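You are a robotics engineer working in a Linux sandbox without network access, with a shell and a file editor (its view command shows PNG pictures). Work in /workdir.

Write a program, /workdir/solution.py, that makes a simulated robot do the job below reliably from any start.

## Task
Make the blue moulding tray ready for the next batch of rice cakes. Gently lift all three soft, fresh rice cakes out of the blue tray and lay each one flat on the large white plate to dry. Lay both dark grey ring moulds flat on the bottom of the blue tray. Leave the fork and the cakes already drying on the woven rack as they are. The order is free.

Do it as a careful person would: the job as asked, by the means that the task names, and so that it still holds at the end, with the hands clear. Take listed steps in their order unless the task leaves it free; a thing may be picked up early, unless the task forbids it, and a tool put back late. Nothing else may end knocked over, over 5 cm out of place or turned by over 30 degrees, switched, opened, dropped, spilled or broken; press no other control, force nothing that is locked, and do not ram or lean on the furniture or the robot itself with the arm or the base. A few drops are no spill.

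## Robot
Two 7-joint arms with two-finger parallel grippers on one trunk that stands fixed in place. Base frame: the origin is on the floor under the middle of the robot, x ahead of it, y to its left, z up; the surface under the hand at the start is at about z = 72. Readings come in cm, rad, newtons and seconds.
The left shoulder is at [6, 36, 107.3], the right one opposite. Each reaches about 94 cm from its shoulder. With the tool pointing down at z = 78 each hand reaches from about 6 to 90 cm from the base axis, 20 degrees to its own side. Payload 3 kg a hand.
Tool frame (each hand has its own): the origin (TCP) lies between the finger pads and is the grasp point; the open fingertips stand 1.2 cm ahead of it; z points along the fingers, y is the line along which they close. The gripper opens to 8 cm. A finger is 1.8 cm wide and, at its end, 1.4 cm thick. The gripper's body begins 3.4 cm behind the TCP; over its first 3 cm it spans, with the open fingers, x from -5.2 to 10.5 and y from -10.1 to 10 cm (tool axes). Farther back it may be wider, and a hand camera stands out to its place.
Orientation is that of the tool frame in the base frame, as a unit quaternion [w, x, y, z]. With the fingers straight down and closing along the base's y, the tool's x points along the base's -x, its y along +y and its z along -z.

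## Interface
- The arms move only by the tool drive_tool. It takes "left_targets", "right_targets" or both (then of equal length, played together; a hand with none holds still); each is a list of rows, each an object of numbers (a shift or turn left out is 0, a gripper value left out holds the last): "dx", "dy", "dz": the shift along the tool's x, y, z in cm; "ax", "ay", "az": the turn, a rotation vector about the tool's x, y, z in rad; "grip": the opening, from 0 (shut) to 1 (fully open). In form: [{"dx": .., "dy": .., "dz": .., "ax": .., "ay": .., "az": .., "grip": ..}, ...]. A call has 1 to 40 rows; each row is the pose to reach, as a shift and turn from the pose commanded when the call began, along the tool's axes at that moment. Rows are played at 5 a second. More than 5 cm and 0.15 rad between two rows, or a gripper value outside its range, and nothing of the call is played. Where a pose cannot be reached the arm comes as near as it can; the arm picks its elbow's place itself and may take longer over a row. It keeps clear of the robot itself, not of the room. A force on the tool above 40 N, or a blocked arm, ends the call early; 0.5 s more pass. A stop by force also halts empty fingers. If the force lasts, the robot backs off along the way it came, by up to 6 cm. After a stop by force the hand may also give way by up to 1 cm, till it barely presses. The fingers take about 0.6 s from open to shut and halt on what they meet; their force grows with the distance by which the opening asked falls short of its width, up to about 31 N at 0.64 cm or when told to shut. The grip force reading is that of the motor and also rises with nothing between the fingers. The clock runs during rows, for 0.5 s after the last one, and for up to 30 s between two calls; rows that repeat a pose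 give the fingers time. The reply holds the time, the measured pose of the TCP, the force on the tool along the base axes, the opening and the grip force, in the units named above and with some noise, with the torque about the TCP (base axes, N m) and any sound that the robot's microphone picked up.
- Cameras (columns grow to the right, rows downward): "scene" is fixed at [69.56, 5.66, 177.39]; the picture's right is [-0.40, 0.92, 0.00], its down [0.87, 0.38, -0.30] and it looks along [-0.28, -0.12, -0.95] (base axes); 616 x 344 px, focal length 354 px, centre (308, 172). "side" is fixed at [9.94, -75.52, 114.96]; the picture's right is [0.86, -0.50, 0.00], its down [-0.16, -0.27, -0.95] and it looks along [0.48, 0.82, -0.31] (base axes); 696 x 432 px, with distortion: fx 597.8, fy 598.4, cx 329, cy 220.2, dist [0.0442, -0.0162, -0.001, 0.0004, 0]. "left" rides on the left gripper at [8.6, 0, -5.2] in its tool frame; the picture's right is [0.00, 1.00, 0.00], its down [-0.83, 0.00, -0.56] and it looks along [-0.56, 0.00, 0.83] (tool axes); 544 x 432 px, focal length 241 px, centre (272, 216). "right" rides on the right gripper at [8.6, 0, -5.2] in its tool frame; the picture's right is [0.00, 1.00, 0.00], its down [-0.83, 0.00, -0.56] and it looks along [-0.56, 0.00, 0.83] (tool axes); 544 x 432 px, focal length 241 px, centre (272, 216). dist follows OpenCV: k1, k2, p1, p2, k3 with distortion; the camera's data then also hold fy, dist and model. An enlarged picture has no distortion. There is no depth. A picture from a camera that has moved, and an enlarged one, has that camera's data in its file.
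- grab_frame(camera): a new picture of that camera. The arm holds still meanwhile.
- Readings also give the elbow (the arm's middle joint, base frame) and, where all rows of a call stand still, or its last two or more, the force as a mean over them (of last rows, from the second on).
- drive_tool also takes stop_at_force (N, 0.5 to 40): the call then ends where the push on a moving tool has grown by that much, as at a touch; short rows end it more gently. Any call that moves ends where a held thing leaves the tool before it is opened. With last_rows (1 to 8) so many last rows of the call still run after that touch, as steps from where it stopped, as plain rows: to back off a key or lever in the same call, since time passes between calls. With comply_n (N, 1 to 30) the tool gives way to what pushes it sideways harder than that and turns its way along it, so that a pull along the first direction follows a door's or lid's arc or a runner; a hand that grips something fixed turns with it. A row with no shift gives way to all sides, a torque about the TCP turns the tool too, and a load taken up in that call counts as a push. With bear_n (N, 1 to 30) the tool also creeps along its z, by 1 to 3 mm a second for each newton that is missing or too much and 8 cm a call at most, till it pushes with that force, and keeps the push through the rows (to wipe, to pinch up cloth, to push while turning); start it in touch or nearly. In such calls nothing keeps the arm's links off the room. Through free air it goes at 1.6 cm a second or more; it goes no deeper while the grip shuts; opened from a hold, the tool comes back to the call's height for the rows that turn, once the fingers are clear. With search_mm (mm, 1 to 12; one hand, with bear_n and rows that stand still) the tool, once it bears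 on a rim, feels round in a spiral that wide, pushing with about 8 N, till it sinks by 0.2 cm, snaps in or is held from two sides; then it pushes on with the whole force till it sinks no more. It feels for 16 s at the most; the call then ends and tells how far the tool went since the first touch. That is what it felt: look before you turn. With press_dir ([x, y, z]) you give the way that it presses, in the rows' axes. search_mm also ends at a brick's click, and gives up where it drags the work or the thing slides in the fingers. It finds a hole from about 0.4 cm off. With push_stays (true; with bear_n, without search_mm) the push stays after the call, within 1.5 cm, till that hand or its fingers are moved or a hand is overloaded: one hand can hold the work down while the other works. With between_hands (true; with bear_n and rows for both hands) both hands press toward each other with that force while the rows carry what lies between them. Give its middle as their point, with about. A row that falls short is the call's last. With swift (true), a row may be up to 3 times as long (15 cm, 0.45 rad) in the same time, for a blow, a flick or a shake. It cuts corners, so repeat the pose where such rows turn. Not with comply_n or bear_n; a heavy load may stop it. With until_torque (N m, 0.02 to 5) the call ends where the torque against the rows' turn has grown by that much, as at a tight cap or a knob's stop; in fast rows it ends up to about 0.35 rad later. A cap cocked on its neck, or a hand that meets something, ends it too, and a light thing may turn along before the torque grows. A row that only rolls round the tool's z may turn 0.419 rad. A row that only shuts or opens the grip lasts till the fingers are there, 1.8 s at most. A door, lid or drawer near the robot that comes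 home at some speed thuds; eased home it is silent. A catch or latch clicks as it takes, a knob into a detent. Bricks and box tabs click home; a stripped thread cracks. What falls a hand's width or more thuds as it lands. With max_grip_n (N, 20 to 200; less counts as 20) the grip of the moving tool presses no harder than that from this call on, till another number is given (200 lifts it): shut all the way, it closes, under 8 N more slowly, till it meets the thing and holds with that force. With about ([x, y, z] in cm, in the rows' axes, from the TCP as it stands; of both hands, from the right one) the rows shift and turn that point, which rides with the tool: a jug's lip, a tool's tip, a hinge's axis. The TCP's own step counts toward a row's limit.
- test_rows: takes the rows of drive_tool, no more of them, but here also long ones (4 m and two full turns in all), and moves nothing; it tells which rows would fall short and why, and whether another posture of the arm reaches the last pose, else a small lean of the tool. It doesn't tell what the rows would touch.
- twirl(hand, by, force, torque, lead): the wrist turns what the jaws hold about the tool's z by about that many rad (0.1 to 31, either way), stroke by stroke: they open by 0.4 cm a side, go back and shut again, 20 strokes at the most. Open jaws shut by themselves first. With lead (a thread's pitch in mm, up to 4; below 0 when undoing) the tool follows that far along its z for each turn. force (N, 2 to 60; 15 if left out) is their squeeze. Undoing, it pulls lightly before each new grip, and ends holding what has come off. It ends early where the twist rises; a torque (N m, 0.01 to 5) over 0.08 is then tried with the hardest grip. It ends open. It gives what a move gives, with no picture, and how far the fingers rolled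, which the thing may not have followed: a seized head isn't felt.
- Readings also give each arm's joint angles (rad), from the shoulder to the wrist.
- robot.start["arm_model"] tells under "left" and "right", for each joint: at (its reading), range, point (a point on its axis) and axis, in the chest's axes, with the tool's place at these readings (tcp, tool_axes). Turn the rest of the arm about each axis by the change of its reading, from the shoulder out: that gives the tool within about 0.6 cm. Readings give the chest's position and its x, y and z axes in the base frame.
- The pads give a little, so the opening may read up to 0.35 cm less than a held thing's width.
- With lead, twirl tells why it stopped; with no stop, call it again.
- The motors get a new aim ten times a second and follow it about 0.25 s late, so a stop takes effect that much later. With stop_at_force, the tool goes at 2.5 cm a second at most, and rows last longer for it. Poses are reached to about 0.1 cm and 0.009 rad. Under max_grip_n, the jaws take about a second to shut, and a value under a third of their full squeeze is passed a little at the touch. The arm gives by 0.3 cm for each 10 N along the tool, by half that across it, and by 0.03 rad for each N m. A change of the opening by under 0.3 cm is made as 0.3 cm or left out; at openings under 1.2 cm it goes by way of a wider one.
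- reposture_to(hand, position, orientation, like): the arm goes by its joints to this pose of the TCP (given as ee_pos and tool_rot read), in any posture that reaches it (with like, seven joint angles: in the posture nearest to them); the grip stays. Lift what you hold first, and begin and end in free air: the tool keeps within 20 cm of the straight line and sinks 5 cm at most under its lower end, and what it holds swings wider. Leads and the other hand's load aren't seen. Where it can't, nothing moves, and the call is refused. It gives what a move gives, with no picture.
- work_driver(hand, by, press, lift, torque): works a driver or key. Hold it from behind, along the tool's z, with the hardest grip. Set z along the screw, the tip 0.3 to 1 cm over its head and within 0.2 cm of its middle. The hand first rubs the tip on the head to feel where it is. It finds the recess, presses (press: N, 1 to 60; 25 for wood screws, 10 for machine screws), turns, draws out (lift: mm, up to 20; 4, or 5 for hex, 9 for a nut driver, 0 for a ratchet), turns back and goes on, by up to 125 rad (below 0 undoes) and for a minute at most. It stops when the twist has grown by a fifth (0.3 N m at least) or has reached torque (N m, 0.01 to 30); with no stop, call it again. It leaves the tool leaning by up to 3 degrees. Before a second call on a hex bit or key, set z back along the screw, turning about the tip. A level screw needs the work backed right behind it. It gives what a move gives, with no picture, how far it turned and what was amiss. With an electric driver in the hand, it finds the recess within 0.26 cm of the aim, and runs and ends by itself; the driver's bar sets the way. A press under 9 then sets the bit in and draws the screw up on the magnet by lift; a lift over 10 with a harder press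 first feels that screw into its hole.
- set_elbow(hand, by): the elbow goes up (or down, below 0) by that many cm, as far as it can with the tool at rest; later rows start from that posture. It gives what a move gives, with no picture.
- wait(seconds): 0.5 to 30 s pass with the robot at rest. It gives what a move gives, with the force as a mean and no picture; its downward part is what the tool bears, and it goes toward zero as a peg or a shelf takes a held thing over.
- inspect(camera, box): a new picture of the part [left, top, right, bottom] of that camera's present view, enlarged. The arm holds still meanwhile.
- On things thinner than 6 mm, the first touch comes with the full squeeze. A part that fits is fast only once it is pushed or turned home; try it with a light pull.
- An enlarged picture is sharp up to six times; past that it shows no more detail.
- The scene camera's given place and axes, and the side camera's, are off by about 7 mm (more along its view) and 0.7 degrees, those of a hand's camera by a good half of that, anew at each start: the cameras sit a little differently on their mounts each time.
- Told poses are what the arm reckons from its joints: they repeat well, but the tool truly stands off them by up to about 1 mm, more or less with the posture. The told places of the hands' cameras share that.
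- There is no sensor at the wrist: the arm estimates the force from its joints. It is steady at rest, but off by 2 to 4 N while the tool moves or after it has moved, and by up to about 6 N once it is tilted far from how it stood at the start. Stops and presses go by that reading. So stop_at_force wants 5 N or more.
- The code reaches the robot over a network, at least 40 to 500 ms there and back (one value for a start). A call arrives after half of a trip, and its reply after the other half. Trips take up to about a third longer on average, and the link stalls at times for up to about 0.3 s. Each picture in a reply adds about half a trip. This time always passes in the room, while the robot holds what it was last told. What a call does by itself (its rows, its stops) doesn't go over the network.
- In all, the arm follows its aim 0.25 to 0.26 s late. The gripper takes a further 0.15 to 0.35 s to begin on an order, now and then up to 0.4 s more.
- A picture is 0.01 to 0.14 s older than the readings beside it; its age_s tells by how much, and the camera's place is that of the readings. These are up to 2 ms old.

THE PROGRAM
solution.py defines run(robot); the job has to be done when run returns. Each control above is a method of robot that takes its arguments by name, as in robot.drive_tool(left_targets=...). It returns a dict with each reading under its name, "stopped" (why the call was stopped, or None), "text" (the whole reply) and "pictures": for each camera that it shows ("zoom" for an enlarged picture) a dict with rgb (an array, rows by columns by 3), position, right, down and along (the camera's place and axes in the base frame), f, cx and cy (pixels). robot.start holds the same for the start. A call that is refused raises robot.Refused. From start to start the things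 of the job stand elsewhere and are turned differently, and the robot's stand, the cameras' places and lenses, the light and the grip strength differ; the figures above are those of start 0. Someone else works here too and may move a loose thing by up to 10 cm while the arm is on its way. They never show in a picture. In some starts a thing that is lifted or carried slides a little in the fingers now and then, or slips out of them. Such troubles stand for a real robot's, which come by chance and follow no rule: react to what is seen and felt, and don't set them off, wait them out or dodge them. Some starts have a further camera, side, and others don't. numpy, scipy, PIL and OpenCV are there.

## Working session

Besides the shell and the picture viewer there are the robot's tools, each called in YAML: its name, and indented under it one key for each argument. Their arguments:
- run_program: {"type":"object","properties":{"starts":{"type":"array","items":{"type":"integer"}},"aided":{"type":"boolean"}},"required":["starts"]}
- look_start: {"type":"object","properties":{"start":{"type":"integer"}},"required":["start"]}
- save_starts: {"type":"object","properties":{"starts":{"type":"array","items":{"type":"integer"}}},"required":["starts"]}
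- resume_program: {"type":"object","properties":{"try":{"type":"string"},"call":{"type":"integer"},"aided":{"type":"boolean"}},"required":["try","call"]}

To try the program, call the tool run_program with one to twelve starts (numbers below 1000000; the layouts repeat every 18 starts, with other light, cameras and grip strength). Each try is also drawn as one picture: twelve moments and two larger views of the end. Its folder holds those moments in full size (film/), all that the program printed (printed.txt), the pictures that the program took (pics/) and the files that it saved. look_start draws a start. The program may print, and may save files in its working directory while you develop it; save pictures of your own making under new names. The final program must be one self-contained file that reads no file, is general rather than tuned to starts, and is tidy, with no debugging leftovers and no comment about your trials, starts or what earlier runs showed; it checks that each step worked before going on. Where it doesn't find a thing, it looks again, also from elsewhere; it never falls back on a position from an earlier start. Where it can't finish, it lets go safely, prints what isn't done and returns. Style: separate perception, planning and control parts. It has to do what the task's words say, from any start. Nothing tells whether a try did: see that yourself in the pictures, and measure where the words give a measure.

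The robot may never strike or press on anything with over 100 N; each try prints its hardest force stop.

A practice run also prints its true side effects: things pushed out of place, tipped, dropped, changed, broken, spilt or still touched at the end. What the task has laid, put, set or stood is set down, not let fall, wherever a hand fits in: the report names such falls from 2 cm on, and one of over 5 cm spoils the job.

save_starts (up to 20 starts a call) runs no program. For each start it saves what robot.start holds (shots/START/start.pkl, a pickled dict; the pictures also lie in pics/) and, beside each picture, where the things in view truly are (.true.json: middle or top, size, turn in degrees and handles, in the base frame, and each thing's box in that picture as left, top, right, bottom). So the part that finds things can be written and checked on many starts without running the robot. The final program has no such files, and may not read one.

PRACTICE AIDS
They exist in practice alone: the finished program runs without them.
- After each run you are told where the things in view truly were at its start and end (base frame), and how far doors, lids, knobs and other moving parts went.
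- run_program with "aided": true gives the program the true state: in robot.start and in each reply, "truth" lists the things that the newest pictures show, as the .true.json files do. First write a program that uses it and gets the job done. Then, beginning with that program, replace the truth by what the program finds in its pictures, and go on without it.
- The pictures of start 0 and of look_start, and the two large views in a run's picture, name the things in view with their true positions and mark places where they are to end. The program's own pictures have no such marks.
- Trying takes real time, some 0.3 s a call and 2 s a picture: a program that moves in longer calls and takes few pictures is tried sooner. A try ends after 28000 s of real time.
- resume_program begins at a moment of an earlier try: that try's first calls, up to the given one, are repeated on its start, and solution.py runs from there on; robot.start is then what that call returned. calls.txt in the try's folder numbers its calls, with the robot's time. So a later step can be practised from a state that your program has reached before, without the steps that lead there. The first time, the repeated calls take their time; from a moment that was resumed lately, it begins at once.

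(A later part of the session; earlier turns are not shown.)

View /workdir/dev/ov0.png

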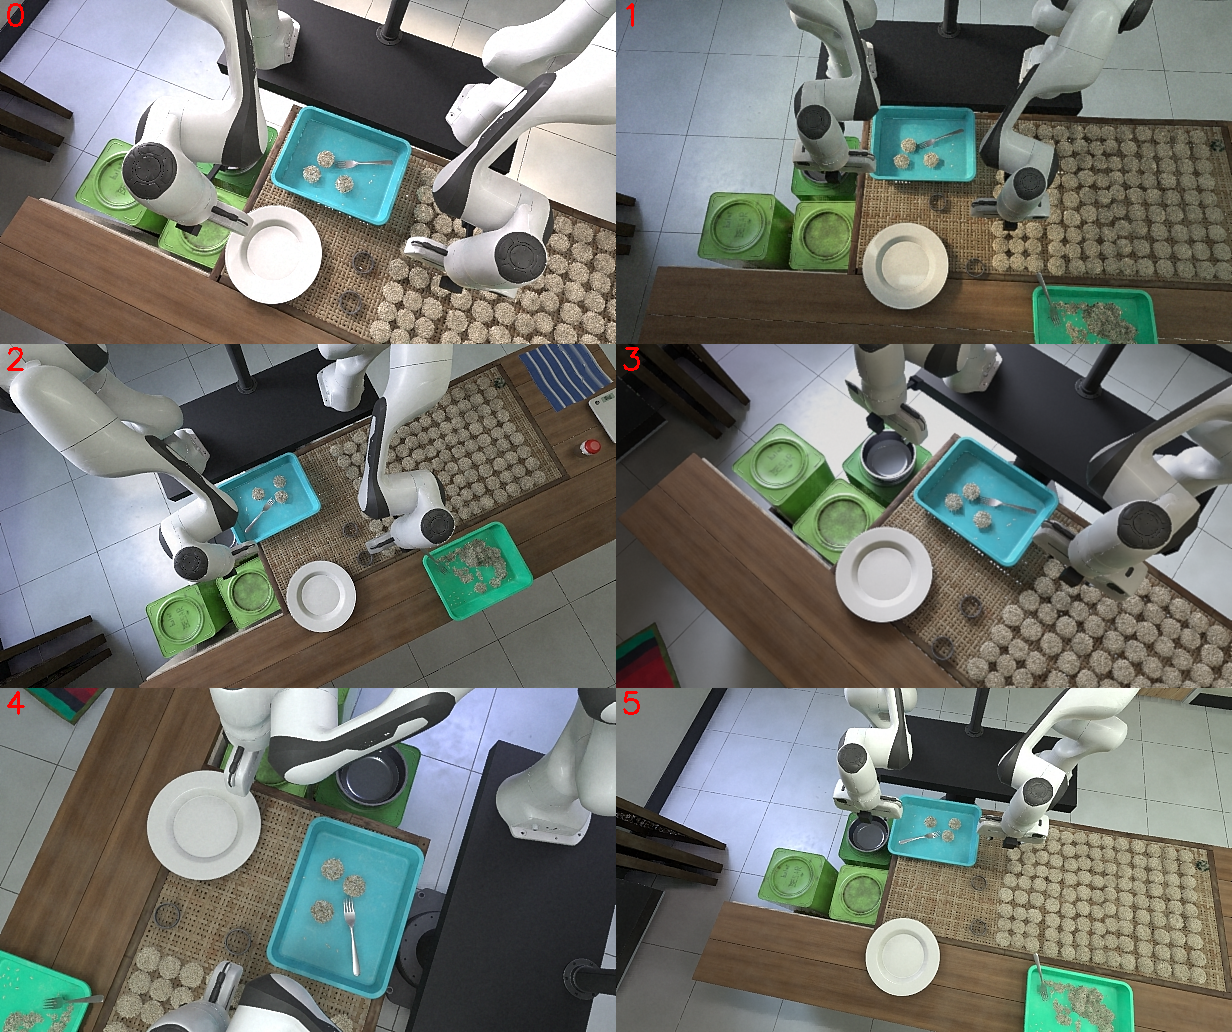

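View /workdir/dev/ov1.png

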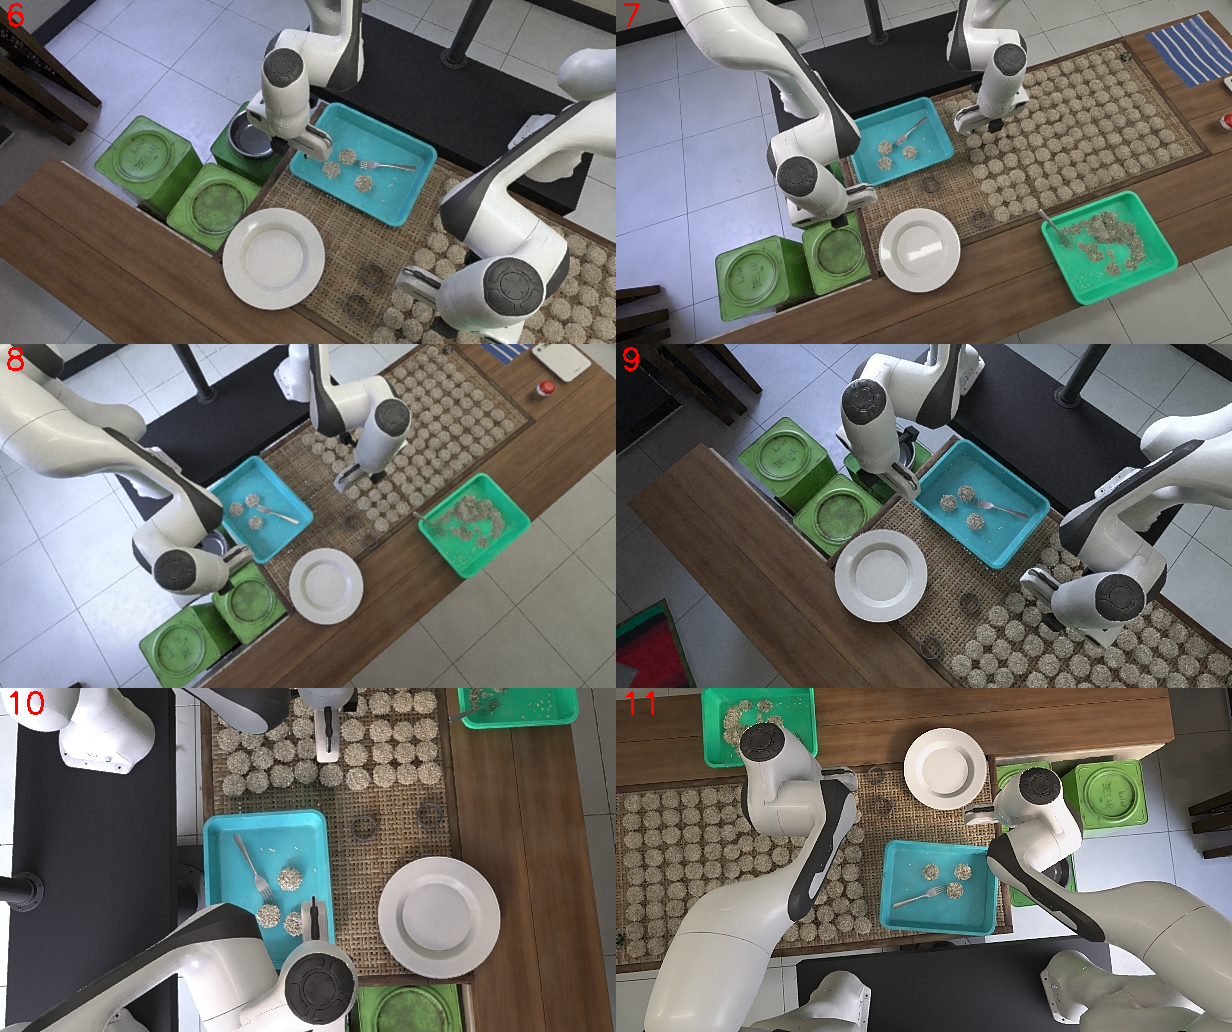

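View /workdir/dev/ov2.png

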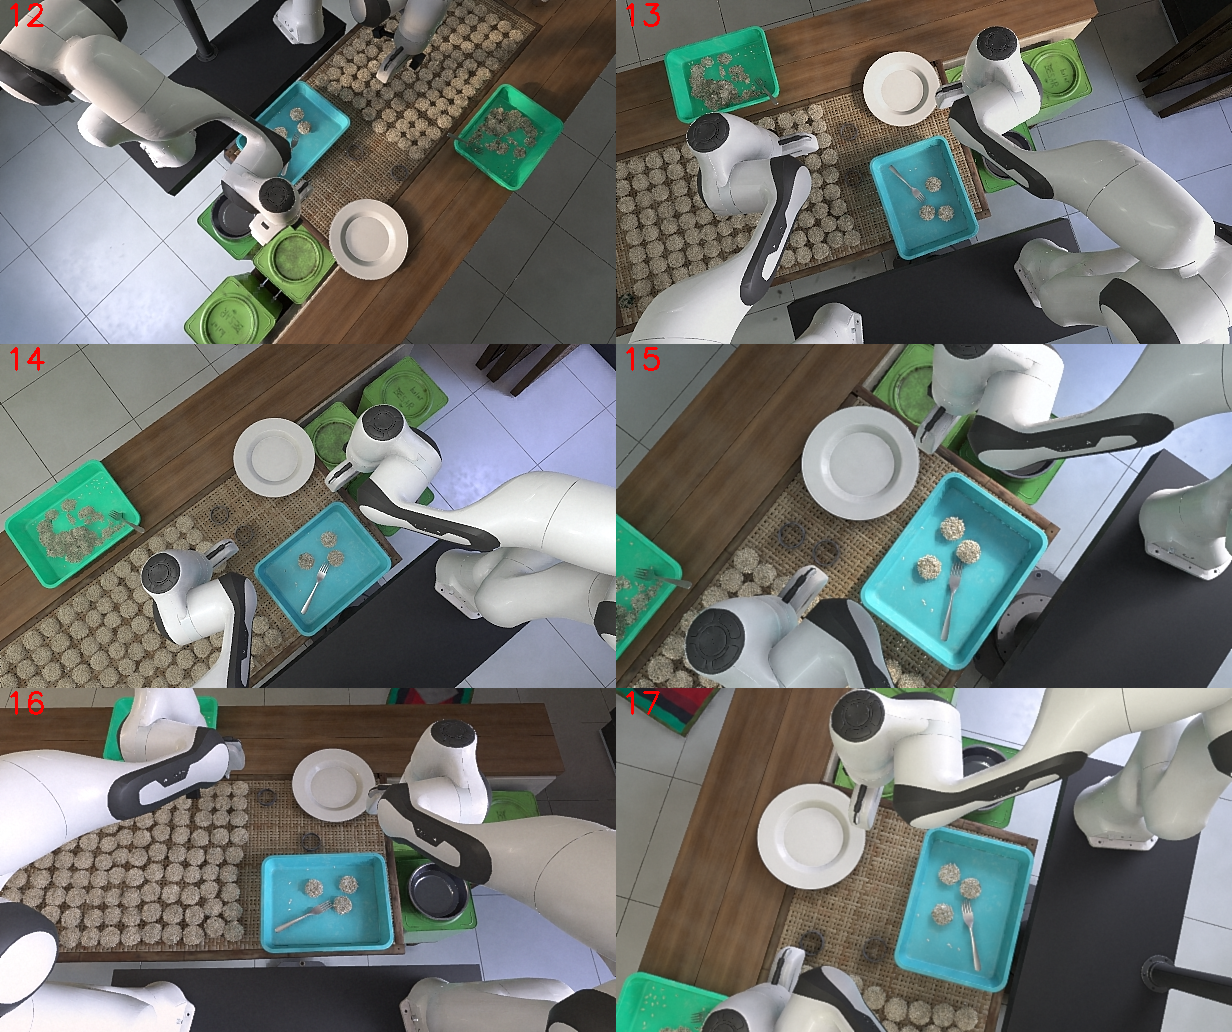

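```bash
cd /workdir; cat > dev/lib.py <<'E'
import numpy as np, pickle, json, time
from scipy.spatial.transform import Rotation as Rot
def q2R(q): return Rot.from_quat([q[1],q[2],q[3],q[0]]).as_matrix()
def R2q(R):
    x,y,z,w=Rot.from_matrix(R).as_quat(); return [w,x,y,z]
DOWN=np.diag([-1.,1.,-1.])
def down(yaw=0.,tilt=0.):
    return Rot.from_euler('z',yaw).as_matrix()@Rot.from_euler('y',-tilt).as_matrix()@DOWN
class Arm:
    def __init__(s,robot,hand,st):
        s.r=robot; s.h=hand; s.last=st
    @property
    def p(s): return np.array(s.last[s.h+'_ee_pos'],float)
    @property
    def R(s): return q2R(s.last[s.h+'_tool_rot'])
    def rows(s,p,R,step=4.5,grip=None):
        d=s.R.T@(np.array(p)-s.p); rv=Rot.from_matrix(s.R.T@R).as_rotvec()
        n=max(1,int(np.ceil(np.linalg.norm(d)/step)),int(np.ceil(np.linalg.norm(rv)/.13)))
        out=[]
        for i in range(1,n+1):
            t=i/n; r=dict(zip(('dx','dy','dz','ax','ay','az'),map(float,[*(d*t),*(rv*t)])))
            if grip is not None: r['grip']=grip
            out.append(r)
        return out
    def go(s,p,R=None,step=4.5,grip=None,**kw):
        R=s.R if R is None else R
        rows=s.rows(p,R,step,grip)
        while len(rows)>40:
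            s.last=s.r.drive_tool(**{s.h+'_targets':rows[:40]},**kw); rows=s.rows(p,R,step,grip)
        s.last=s.r.drive_tool(**{s.h+'_targets':rows},**kw)
        if s.last['stopped']: print('stopped',s.last['stopped'])
        return s.last
    def grip(s,w,n=1,**kw):
        s.last=s.r.drive_tool(**{s.h+'_targets':[{'grip':w/8.}]*n},**kw); return s.last
    def rep(s,tag=''):
        l=s.last; h=s.h
        print(tag,'t',l['clock'],'p',l[h+'_ee_pos'],'F',l[h+'_contact_force'],'w',l[h+'_width'],'ff',l[h+'_finger_force'],l['stopped'])
def keep(name,rep):
    pickle.dump(rep,open(name+'.pkl','wb'))
E
cat dev/lib.py > solution.py; cat >> solution.py <<'E'
def run(robot):
    st=robot.start
    a=Arm(robot,'right',st); l=Arm(robot,'left',st)
    l.go([50,45,105]); print(l.last['text']); print(list(l.last), list(l.last['pictures']))
    a.go([42,0,100],down(0,0)); keep('v0',robot.grab_frame(camera='right'))
    a.go([26,2,105],down(0,-.6)); keep('v1',robot.grab_frame(camera='right'))
    a.go([38.7,5.1,84],down(0)); keep('v2',robot.grab_frame(camera='right'))
    keep('s0',robot.inspect(camera='side',box=[60,150,360,420]))
    a.go([38.7,5.1,78],down(0)); keep('v3',robot.grab_frame(camera='right'))
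    a.go([38.7,5.1,73.7],down(0),stop_at_force=6); a.rep(); keep('v4',robot.grab_frame(camera='right'))
    keep('s1',robot.inspect(camera='side',box=[100,220,330,380]))
    for w in (7,6.4,6.0,5.7,5.4,5.1,4.8,4.5,4.2):
        a.grip(w); a.rep('w%.1f'%w)
        a.last=robot.wait(seconds=.5); a.rep('   wait')
        print([t for t in a.last.get('truth',[]) if t['name']=='fresh rice cake'] if isinstance(a.last.get('truth'),list) else a.last.get('truth'))
        keep('g%.1f'%w,robot.grab_frame(camera='right'))
    a.go([38.7,5.1,85],step=2); a.rep('up'); keep('v5',robot.grab_frame(camera='right'))
    a.go([65,-6,85]); a.rep('plate'); keep('v6',robot.grab_frame(camera='right'))
    a.go([65,-6,73.5],stop_at_force=5); a.rep('down'); keep('v7',robot.grab_frame(camera='right'))
    keep('s2',robot.inspect(camera='side',box=[300,200,520,350]))
    a.grip(7); a.go([65,-6,90]); keep('v8',robot.grab_frame(camera='right'))
E
```

```text
(no output)
```

run_program:
  starts: [0]
  aided: true

```text
start 0: the program ran to its end; ended at 46 s after 50 calls; force stops 0; side effects: none; picture: runs/002_start0/film.png
truly, at the start (base frame, cm): fresh rice cake middle [33.3, -3.2, 73.0]; dinner plate middle [65.2, -6.1, 73.2], turned -171.0 degrees; fresh rice cake middle [39.4, -5.2, 73.0]; fresh rice cake middle [38.7, 5.1, 73.0]; ring mould middle [57.8, 18.1, 72.6], turned 65.0 degrees; blue tray top [33.8, 2.1, 72.3], turned -89.0 degrees; ring mould middle [69.0, 18.6, 72.6], turned -34.0 degrees; drying rice cake middle [55.6, 34.0, 72.7], turned -154.0 degrees; drying rice cake middle [55.7, 28.1, 72.7], turned 67.0 degrees; drying rice cake middle [49.4, 29.3, 72.7], turned -82.0 degrees; drying rice cake middle [49.2, 35.1, 72.7], turned 144.0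 degrees; drying rice cake middle [62.1, 34.2, 72.7], turned -110.0 degrees; drying rice cake middle [62.0, 28.6, 72.7], turned 154.0 degrees; drying rice cake middle [55.3, 40.2, 72.7], turned -164.0 degrees; drying rice cake middle [49.0, 41.0, 72.7], turned -48.0 degrees; drying rice cake middle [43.5, 30.5, 72.8], turned 43.0 degrees
truly, at the end (base frame, cm): fresh rice cake middle [33.3, -3.2, 73.0]; dinner plate middle [65.2, -6.1, 73.2], turned -171.0 degrees; fresh rice cake middle [39.4, -5.2, 73.0]; fresh rice cake middle [65.0, -5.9, 73.3]; ring mould middle [57.8, 18.1, 72.6], turned 65.0 degrees; blue tray top [33.8, 2.1, 72.3], turned -89.0 degrees; ring mould middle [69.0, 18.6, 72.6], turned -34.0 degrees; drying rice cake middle [50.0, 46.6, 72.8], turned 173.0 degrees; drying rice cake middle [49.0, 41.0, 72.7], turned -48.0 degrees; drying rice cake middle [44.0, 46.9, 72.7], turned -128.0 degrees; drying rice cake middle [56.4, 46.4, 72.7], turned 97.0 degrees; drying rice cake middle [55.3, 40.2, 72.7], turned -164.0 degrees; drying rice cake middle [43.4, 41.4, 72.7], turned 30.0 degrees; drying rice cake middle [50.8, 52.8, 72.7], turned -121.0 degrees; drying rice cake middle [44.2, 52.9, 72.7], turned 74.0 degrees; drying rice cake middle [49.2, 35.1, 72.7], turned 144.0 degrees
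73.3]], 'top_z': 74.1}]
w4.8 t 27.1 p [38.76, 5.08, 73.75] F [0.7, 0.5, 0.6] w 4.79 ff 0.0 None
   wait t 28.2 p [38.76, 5.08, 73.75] F [0.8, 0.5, 0.6] w 4.79 ff 0.1 None
[{'name': 'fresh rice cake', 'centre': [33.3, -3.2, 73.0], 'corners': [[35.0, -1.2, 72.6], [31.8, -1.0, 72.9], [31.1, -4.2, 72.6], [34.8, -5.2, 72.9]], 'top_z': 74.0}, {'name': 'fresh rice cake', 'centre': [39.4, -5.2, 73.0], 'corners': [[41.7, -6.5, 72.8], [40.1, -2.9, 72.4], [36.9, -4.9, 72.7], [38.2, -7.3, 72.8]], 'top_z': 74.1}, {'name': 'fresh rice cake', 'centre': [38.7, 5.1, 73.0], 'corners': [[41.2, 5.0, 72.7], [37.7, 7.5, 73.2], [36.1, 5.0, 72.8], [38.5, 2.7, 73.3]], 'top_z': 74.1}]
w4.5 t 29.5 p [38.76, 5.08, 73.75] F [0.8, 0.6, 0.6] w 4.41 ff 0.1 None
   wait t 30.6 p [38.76, 5.08, 73.75] F [0.7, 0.5, 0.5] w 4.41 ff 0.1 None
[{'name': 'fresh rice cake', 'centre': [33.3, -3.2, 73.0], 'corners': [[35.0, -1.2, 72.6], [31.8, -1.0, 72.9], [31.1, -4.2, 72.6], [34.8, -5.2, 72.9]], 'top_z': 74.0}, {'name': 'fresh rice cake', 'centre': [39.4, -5.2, 73.0], 'corners': [[41.7, -6.5, 72.8], [40.1, -2.9, 72.4], [36.9, -4.9, 72.7], [38.2, -7.3, 72.8]], 'top_z': 74.1}, {'name': 'fresh rice cake', 'centre': [38.7, 5.1, 73.0], 'corners': [[39.9, 2.9, 72.7], [40.8, 6.1, 72.8], [37.1, 7.1, 72.8], [37.1, 2.9, 72.7]], 'top_z': 74.1}]
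w4.2 t 31.9 p [38.76, 5.08, 73.75] F [0.8, 0.5, 0.6] w 4.1 ff 0.1 None
   wait t 33.0 p [38.76, 5.08, 73.75] F [0.7, 0.5, 0.5] w 4.1 ff 0.2 None
[{'name': 'fresh rice cake', 'centre': [33.3, -3.2, 73.0], 'corners': [[35.0, -1.2, 72.6], [31.8, -1.0, 72.9], [31.1, -4.2, 72.6], [34.8, -5.2, 72.9]], 'top_z': 74.0}, {'name': 'fresh rice cake', 'centre': [39.4, -5.2, 73.0], 'corners': [[41.7, -6.5, 72.8], [40.1, -2.9, 72.4], [36.9, -4.9, 72.7], [38.2, -7.3, 72.8]], 'top_z': 74.1}, {'name': 'fresh rice cake', 'centre': [38.7, 5.1, 73.0], 'corners': [[40.3, 3.4, 72.3], [40.8, 6.1, 72.8], [36.1, 6.0, 72.8], [37.2, 2.9, 72.7]], 'top_z': 74.1}]
up t 34.9 p [38.67, 4.96, 84.93] F [-0.6, -0.1, -1.0] w 4.1 ff 0.2 None
plate t 37.1 p [65.04, -5.83, 85.01] F [-0.7, 0.3, 1.3] w 4.1 ff 0.5 None
stopped stopped in row 3 (right hand): the force on the tool changed by as much as was asked; the commanded pose now lies on the row's line, as far along as the tool got
down t 42.7 p [65.07, -5.97, 73.87] F [0.0, -1.4, 1.9] w 4.1 ff 0.3 stopped in row 3 (right hand): the force on the tool changed by as much as was asked; the commanded pose now lies on the row's line, as far along as the tool got
```

```bash
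cd /workdir; ls runs/002_start0 runs/002_start0/pics; cut -c1-220 runs/002_start0/printed.txt | grep -v "^\[{"; cat runs/002_start0/calls.txt | cut -c1-150 | head -20
```

```text
runs/002_start0:
calls.txt
film
film.png
g4.2.pkl
g4.5.pkl
g4.8.pkl
g5.1.pkl
g5.4.pkl
g5.7.pkl
g6.0.pkl
g6.4.pkl
g7.0.pkl
pics
printed.txt
s0.pkl
s1.pkl
s2.pkl
solution.py
v0.pkl
v1.pkl
v2.pkl
v3.pkl
v4.pkl
v5.pkl
v6.pkl
v7.pkl
v8.pkl

runs/002_start0/pics:
000_left.json
000_left.png
000_right.json
000_right.png
000_scene.json
000_scene.png
000_side.json
000_side.png
003_right.json
003_right.png
006_right.json
006_right.png
008_right.json
008_right.png
009_zoom.json
009_zoom.png
011_right.json
011_right.png
014_right.json
014_right.png
015_zoom.json
015_zoom.png
018_right.json
018_right.png
022_right.json
022_right.png
025_right.json
025_right.png
029_right.json
029_right.png
032_right.json
032_right.png
036_right.json
036_right.png
039_right.json
039_right.png
042_right.json
042_right.png
046_right.json
046_right.png
048_right.json
048_right.png
051_right.json
051_right.png
054_right.json
054_right.png
055_zoom.json
055_zoom.png
058_right.json
058_right.png
clock: 1.4
left_ee_pos: [49.95, 44.98, 105.02]
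left_tool_rot: [-0.001, -0.001, 1.0, -0.002]
left_contact_force: [0.6, 0.0, 0.2]
left_torque: [0.16, 0.0, 0.02]
left_width: 8.02
left_finger_force: 0.0
left_joint angles: [-0.056, -0.274, -0.141, 2.424, -0.042, 0.993, -0.168]
left_elbow: [5.32, 37.1, 139.91]
right_ee_pos: [64.31, -17.71, 105.4]
right_tool_rot: [0.0, 0.0, 1.0, 0.0]
right_contact_force: [-0.6, 0.8, 0.9]
right_torque: [-0.17, -0.05, -0.02]
right_width: 8.02
right_finger_force: 0.1
right_joint angles: [0.234, 0.204, 0.077, 1.848, -0.017, 1.089, 0.316]
right_elbow: [19.89, -32.0, 136.61]
left joints allow a turn about the tool's z of: [4.189, -2.269]
chest position: [0.02, -0.01, 107.3]
chest axes: [[1.0, 0.0001, -0.0001], [-0.0001, 1.0, 0.0001], [0.0001, -0.0001, 1.0]]
['stopped', 'text', 'clock', 'left_ee_pos', 'left_tool_rot', 'left_contact_force', 'left_torque', 'left_width', 'left_finger_force', 'left_joint angles', 'left_elbow', 'right_ee_pos', 'right_tool_rot', 'right_contact_for
 t 10.7 p [38.76, 5.09, 73.75] F [0.7, 0.4, 0.7] w 8.02 ff 0.2 None
w7.0 t 12.2 p [38.76, 5.08, 73.75] F [0.8, 0.4, 0.5] w 6.99 ff 0.1 None
   wait t 13.3 p [38.76, 5.08, 73.75] F [0.6, 0.4, 0.6] w 6.99 ff 0.1 None
w6.4 t 14.6 p [38.76, 5.08, 73.75] F [0.7, 0.5, 0.6] w 6.38 ff 0.1 None
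   wait t 15.7 p [38.76, 5.08, 73.75] F [0.7, 0.4, 0.6] w 6.38 ff 0.0 None
w6.0 t 17.1 p [38.76, 5.08, 73.75] F [0.7, 0.5, 0.6] w 6.0 ff 0.1 None
   wait t 18.2 p [38.76, 5.08, 73.75] F [0.7, 0.4, 0.6] w 6.0 ff 0.0 None
w5.7 t 19.6 p [38.76, 5.08, 73.75] F [0.6, 0.5, 0.5] w 5.7 ff 0.0 None
   wait t 20.7 p [38.76, 5.08, 73.75] F [0.8, 0.4, 0.5] w 5.7 ff 0.0 None
w5.4 t 22.1 p [38.76, 5.08, 73.75] F [0.7, 0.5, 0.5] w 5.4 ff 0.0 None
   wait t 23.2 p [38.76, 5.08, 73.75] F [0.7, 0.5, 0.6] w 5.4 ff 0.0 None
w5.1 t 24.6 p [38.76, 5.08, 73.75] F [0.7, 0.5, 0.5] w 5.09 ff 0.0 None
   wait t 25.7 p [38.76, 5.08, 73.75] F [0.6, 0.5, 0.4] w 5.09 ff 0.1 None
w4.8 t 27.1 p [38.76, 5.08, 73.75] F [0.7, 0.5, 0.6] w 4.79 ff 0.0 None
   wait t 28.2 p [38.76, 5.08, 73.75] F [0.8, 0.5, 0.6] w 4.79 ff 0.1 None
w4.5 t 29.5 p [38.76, 5.08, 73.75] F [0.8, 0.6, 0.6] w 4.41 ff 0.1 None
   wait t 30.6 p [38.76, 5.08, 73.75] F [0.7, 0.5, 0.5] w 4.41 ff 0.1 None
w4.2 t 31.9 p [38.76, 5.08, 73.75] F [0.8, 0.5, 0.6] w 4.1 ff 0.1 None
   wait t 33.0 p [38.76, 5.08, 73.75] F [0.7, 0.5, 0.5] w 4.1 ff 0.2 None
up t 34.9 p [38.67, 4.96, 84.93] F [-0.6, -0.1, -1.0] w 4.1 ff 0.2 None
plate t 37.1 p [65.04, -5.83, 85.01] F [-0.7, 0.3, 1.3] w 4.1 ff 0.5 None
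stopped stopped in row 3 (right hand): the force on the tool changed by as much as was asked; the commanded pose now lies on the row's line, as far along as the tool got
down t 42.7 p [65.07, -5.97, 73.87] F [0.0, -1.4, 1.9] w 4.1 ff 0.3 stopped in row 3 (right hand): the force on the tool changed by as much as was asked; the commanded pose now lies on the row's line, as far along as the
1 1.4 s drive_tool
2 3.4 s drive_tool
3 3.5 s grab_frame
4 5.1 s drive_tool
5 5.2 s grab_frame
6 7.0 s drive_tool
7 7.1 s grab_frame
8 7.2 s inspect
9 8.2 s drive_tool
10 8.3 s grab_frame
11 10.7 s drive_tool
12 10.8 s grab_frame
13 10.9 s inspect
14 12.2 s drive_tool
15 13.3 s wait
16 13.4 s grab_frame
17 14.6 s drive_tool
18 15.7 s wait
19 15.8 s grab_frame
20 17.1 s drive_tool
```

View /workdir/runs/002_start0/film.png

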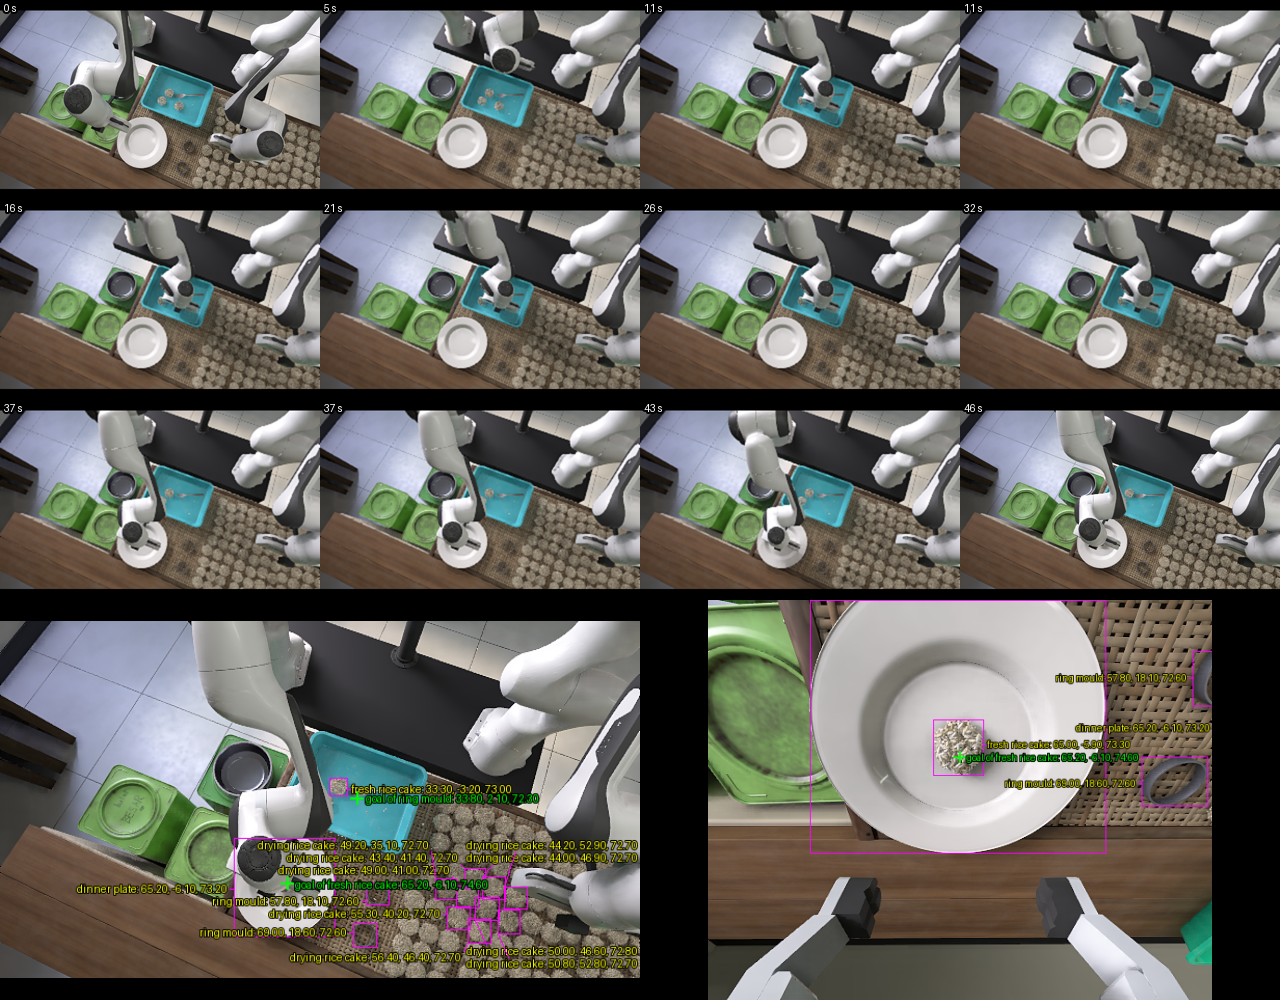

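```bash
cd /workdir; cat > dev/mont.py <<'E'
import sys, cv2, numpy as np
out=sys.argv[1]; cols=int(sys.argv[2]); fs=sys.argv[3:]
ims=[]
for f in fs:
    im=cv2.imread(f); 
    h,w=im.shape[:2]; s=min(544/w,432/h); im=cv2.resize(im,(int(w*s),int(h*s)),interpolation=cv2.INTER_AREA if s<1 else cv2.INTER_CUBIC)
    c=np.zeros((432,544,3),np.uint8); c[:im.shape[0],:im.shape[1]]=im
    cv2.putText(c,f.split('/')[-1][:-4],(4,16),0,.5,(0,0,255),1); ims.append(c)
while len(ims)%cols: ims.append(np.zeros_like(ims[0]))
cv2.imwrite(out,np.vstack([np.hstack(ims[i:i+cols]) for i in range(0,len(ims),cols)]))
E
P=runs/002_start0/pics; python3 dev/mont.py dev/m.png 3 $P/003_right.png $P/006_right.png $P/008_right.png $P/011_right.png $P/014_right.png $P/036_right.png $P/042_right.png $P/046_right.png $P/048_right.png $P/051_right.png $P/054_right.png $P/058_right.png;  python3 dev/mont.py dev/m2.png 3 $P/*zoom.png; cat $P/009_zoom.json; file $P/009_zoom.png
```

```text
{"position": [9.94, -75.52, 114.96], "right": [0.8644, -0.5028, 0.0], "down": [-0.157, -0.27, -0.95], "along": [0.4776, 0.8212, -0.3124], "f": 965.4, "cx": 538.4, "cy": 113.0, "age_s": 0.093}bash: file: command not found
```

View /workdir/dev/m.png

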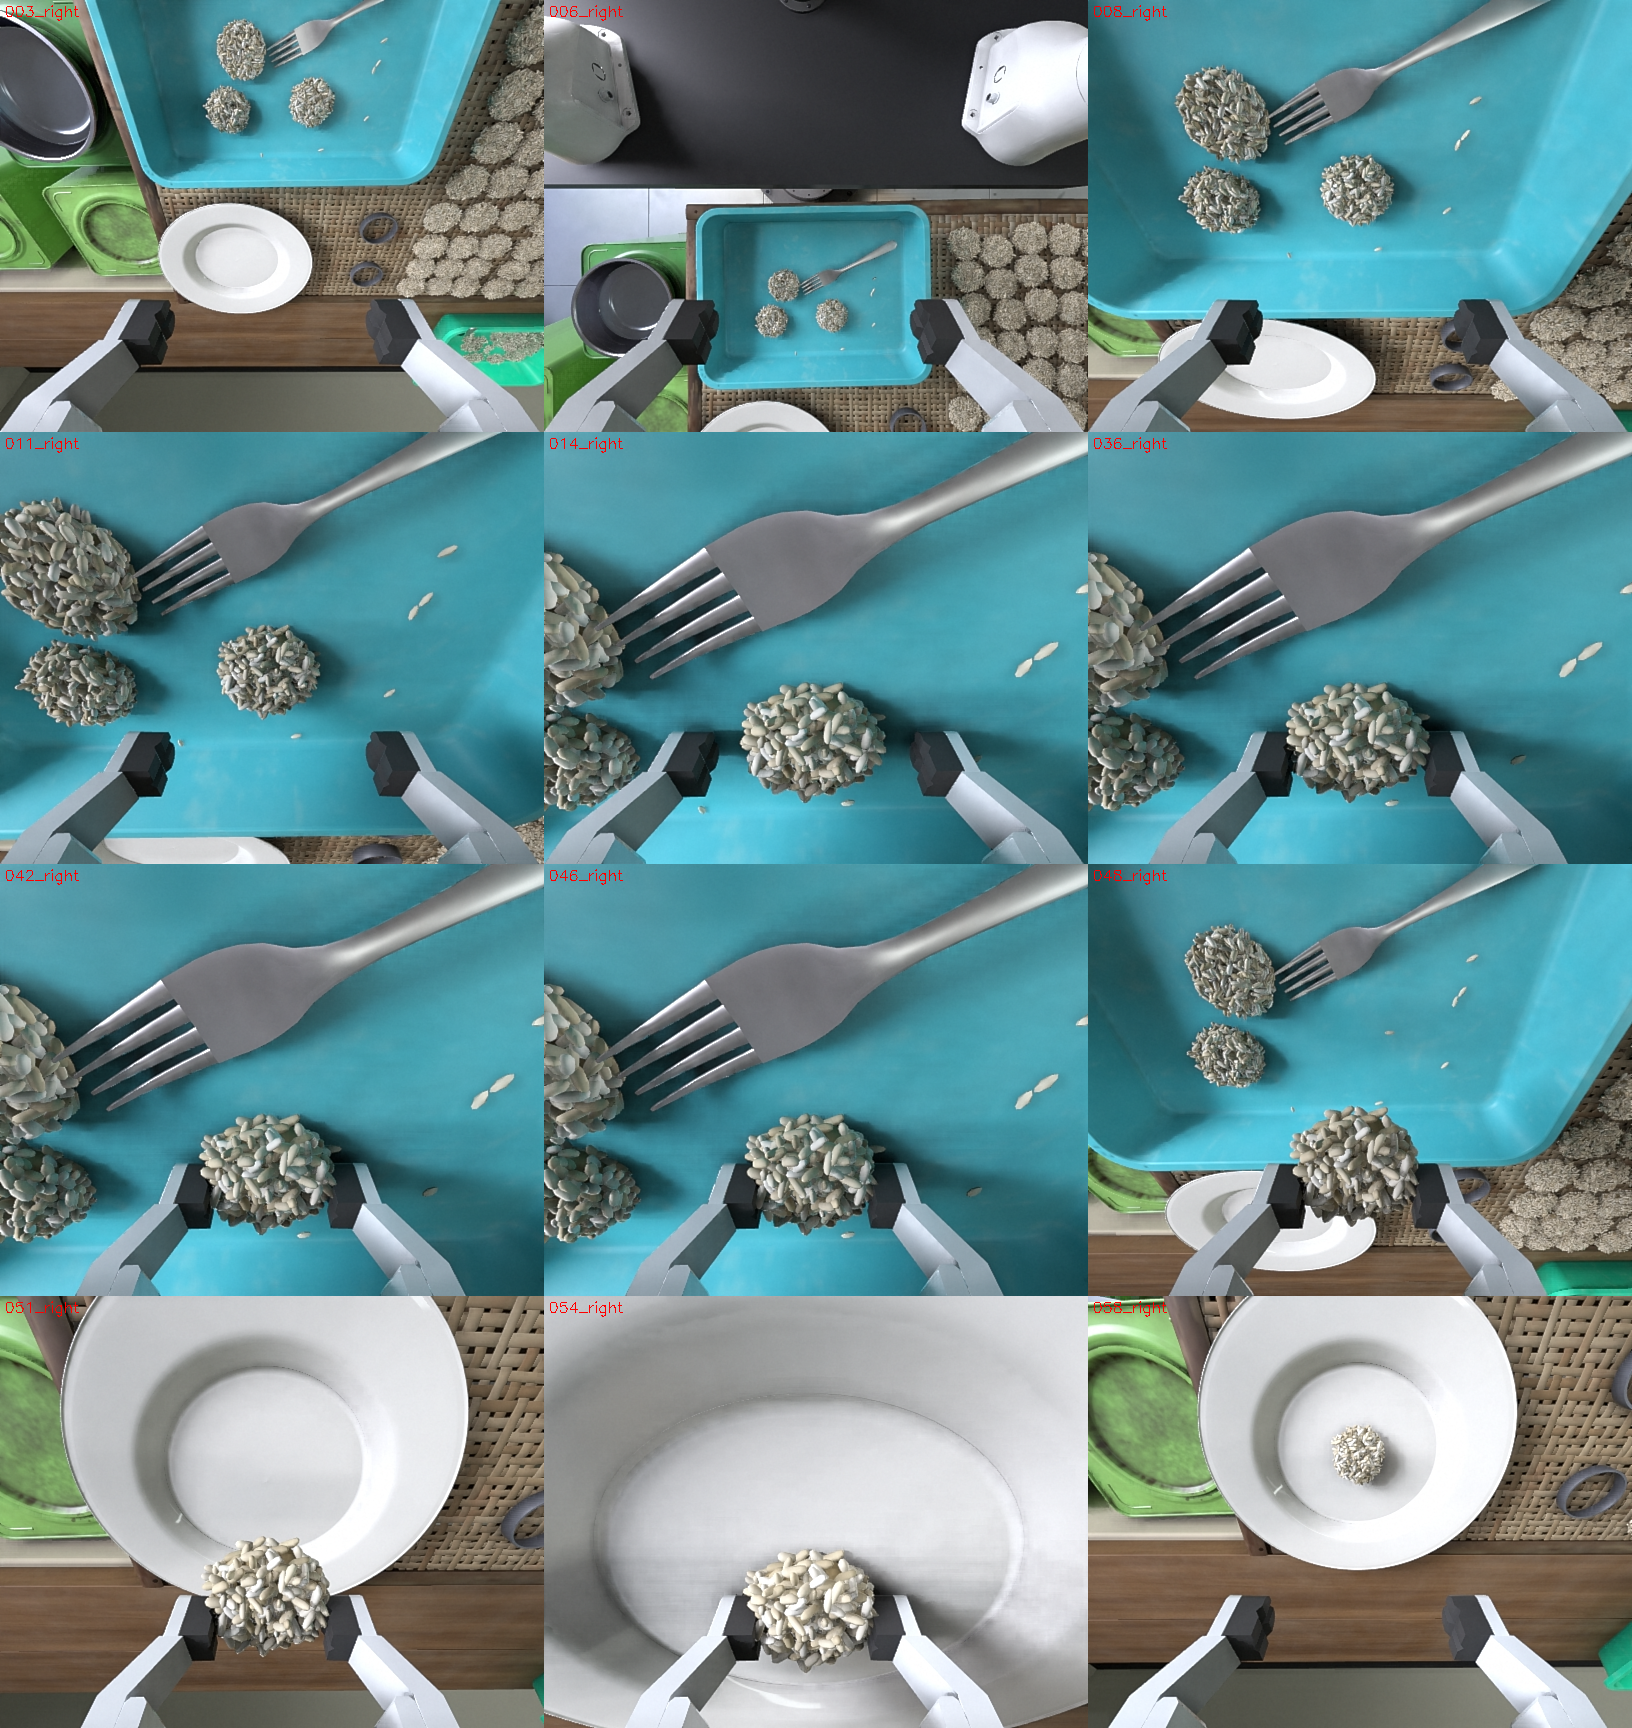

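View /workdir/dev/m2.png

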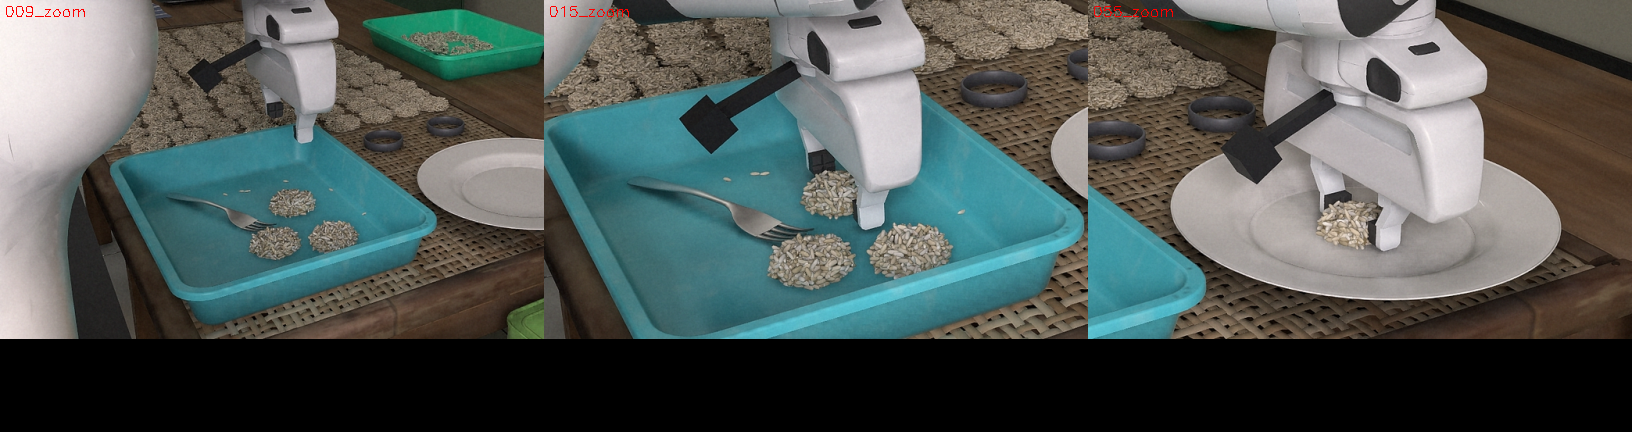

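```bash
cd /workdir; cat > dev/geo.py <<'E'
import pickle, numpy as np, cv2, json
def load(f,cam=None):
    r=pickle.load(open(f,'rb')); p=r['pictures']; return p[cam or list(p)[0]]
def loadpng(f):
    d=json.load(open(f[:-4]+'.json')); d={k:(np.array(v) if isinstance(v,list) else v) for k,v in d.items()}
    d['rgb']=cv2.imread(f)[:,:,::-1].copy(); return d
def proj(p,X):
    X=np.asarray(X,float)-p['position']; z=X@p['along']
    return np.stack([p['cx']+p['f']*(X@p['right'])/z,p['cy']+p.get('fy',p['f'])*(X@p['down'])/z],-1)
def back(p,uv,z):
    uv=np.asarray(uv,float); d=p['along']+((uv[...,0:1]-p['cx'])/p['f'])*p['right']+((uv[...,1:2]-p['cy'])/p.get('fy',p['f']))*p['down']
    return p['position']+d*((z-p['position'][2])/d[...,2:3])
def ortho(p,x0,x1,y0,y1,z,res=.1):
    xs=np.arange(x0,x1,res); ys=np.arange(y0,y1,res)
    X,Y=np.meshgrid(xs,ys,indexing='ij'); P=np.stack([X,Y,np.full_like(X,z)],-1)
    uv=proj(p,P).astype(np.float32)-.5
    return cv2.remap(p['rgb'],uv[...,0],uv[...,1],cv2.INTER_LINEAR)
E
cat > dev/t1.py <<'E'
import sys; sys.path.insert(0,'dev')
from geo import *
R='runs/002_start0/'
vs=[load(R+'v0.pkl'),load(R+'v1.pkl'),load(R+'s0.pkl'),load('shots/0/start.pkl','scene')]
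rows=[]
for z in (76,77,78):
    rows.append(np.hstack([ortho(v,17,51,-18,22,z) for v in vs]))
im=np.vstack(rows).copy()
for k in range(3):
  for j in range(4):
    for x in range(20,51,5): cv2.line(im,(j*400,k*340+(x-17)*10),(j*400+400,k*340+(x-17)*10),(255,255,0),1)
    for y in range(-15,22,5): cv2.line(im,(j*400+(y+18)*10,k*340),(j*400+(y+18)*10,k*340+340),(255,255,0),1)
cv2.imwrite('dev/m.png',im[:,:,::-1])
E
python3 dev/t1.py
```

```text
(no output)
```

View /workdir/dev/m.png

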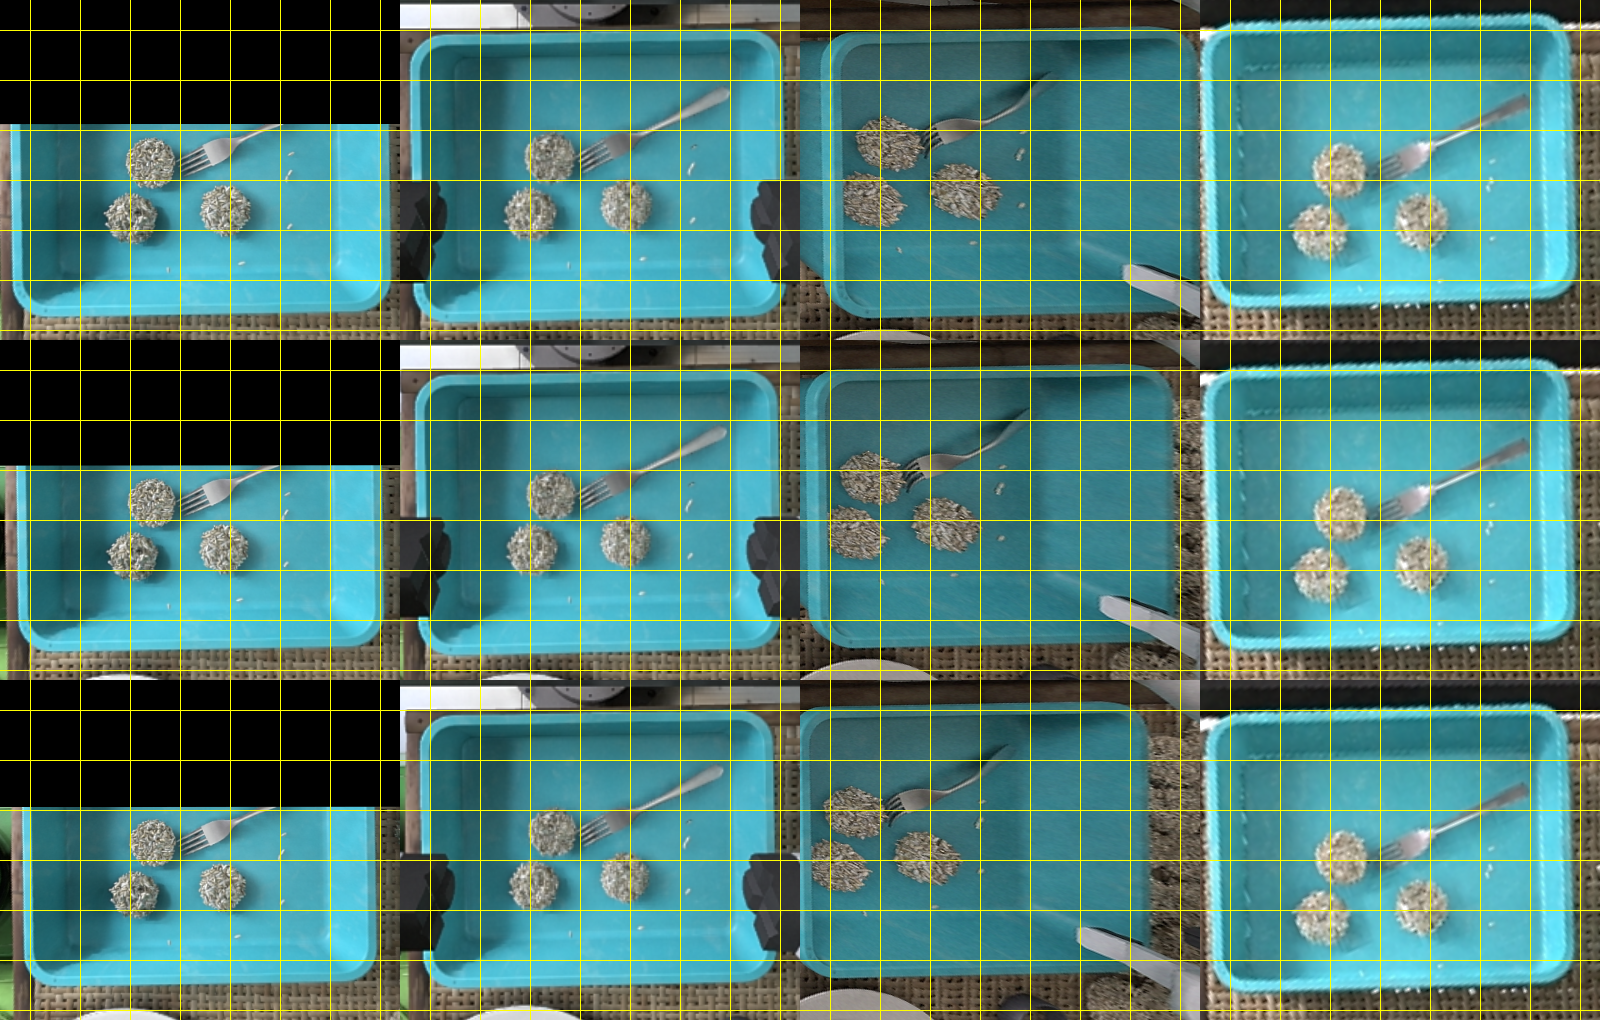

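```bash
cd /workdir; cat dev/lib.py > solution.py; cat >> solution.py <<'E'
def cakes(rep): return [(t['centre'],t['top_z'],t['corners']) for t in rep['truth'] if t['name']=='fresh rice cake']
def run(robot):
    st=robot.start
    a=Arm(robot,'right',st); l=Arm(robot,'left',st)
    l.go([50,45,105])
    def probe(x,y,z0,z1,tag):
        a.go([x,y,z0],down(0),grip=0); a.go([x,y,z1],step=.15,stop_at_force=5); a.rep(tag); a.go([x,y,z0+2])
    a.go([60,-6,85],down(0),grip=0)
    probe(65.2,-6.1,75.5,73,'plate centre')
    probe(60.2,-6.1,75.5,73,'plate r5')
    probe(58.2,-6.1,76,73,'plate r7')
    probe(55.2,-6.1,77,73,'plate r10')
    probe(52.4,-6.1,77,73,'plate r12.8')
    a.go([52,5,82])
    probe(55,10,75,72.5,'rack')
    a.go([52,5,82])
    probe(47.4,5,80,76,'tray rim')
    a.go([37,11,82])
    probe(37,11,75,72.5,'tray floor')
    a.go([37,11,82])
    a.go([38.7,5.1,82],grip=1)
    a.go([38.7,5.1,73.7],down(0)); a.rep()
    for w in (4.8,4.4,4.0,3.6,3.2,2.8,2.4,2.0):
        a.grip(w); a.rep('w%.1f'%w)
        a.last=robot.wait(seconds=1); a.rep('   wait')
        r=robot.grab_frame(camera='right'); print(cakes(r))
    a.grip(7); robot.wait(seconds=2); r=robot.grab_frame(camera='right'); print(cakes(r))
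    a.go([38.7,5.1,82]); r=robot.grab_frame(camera='right'); print(cakes(r))
E
```

```text
(no output)
```

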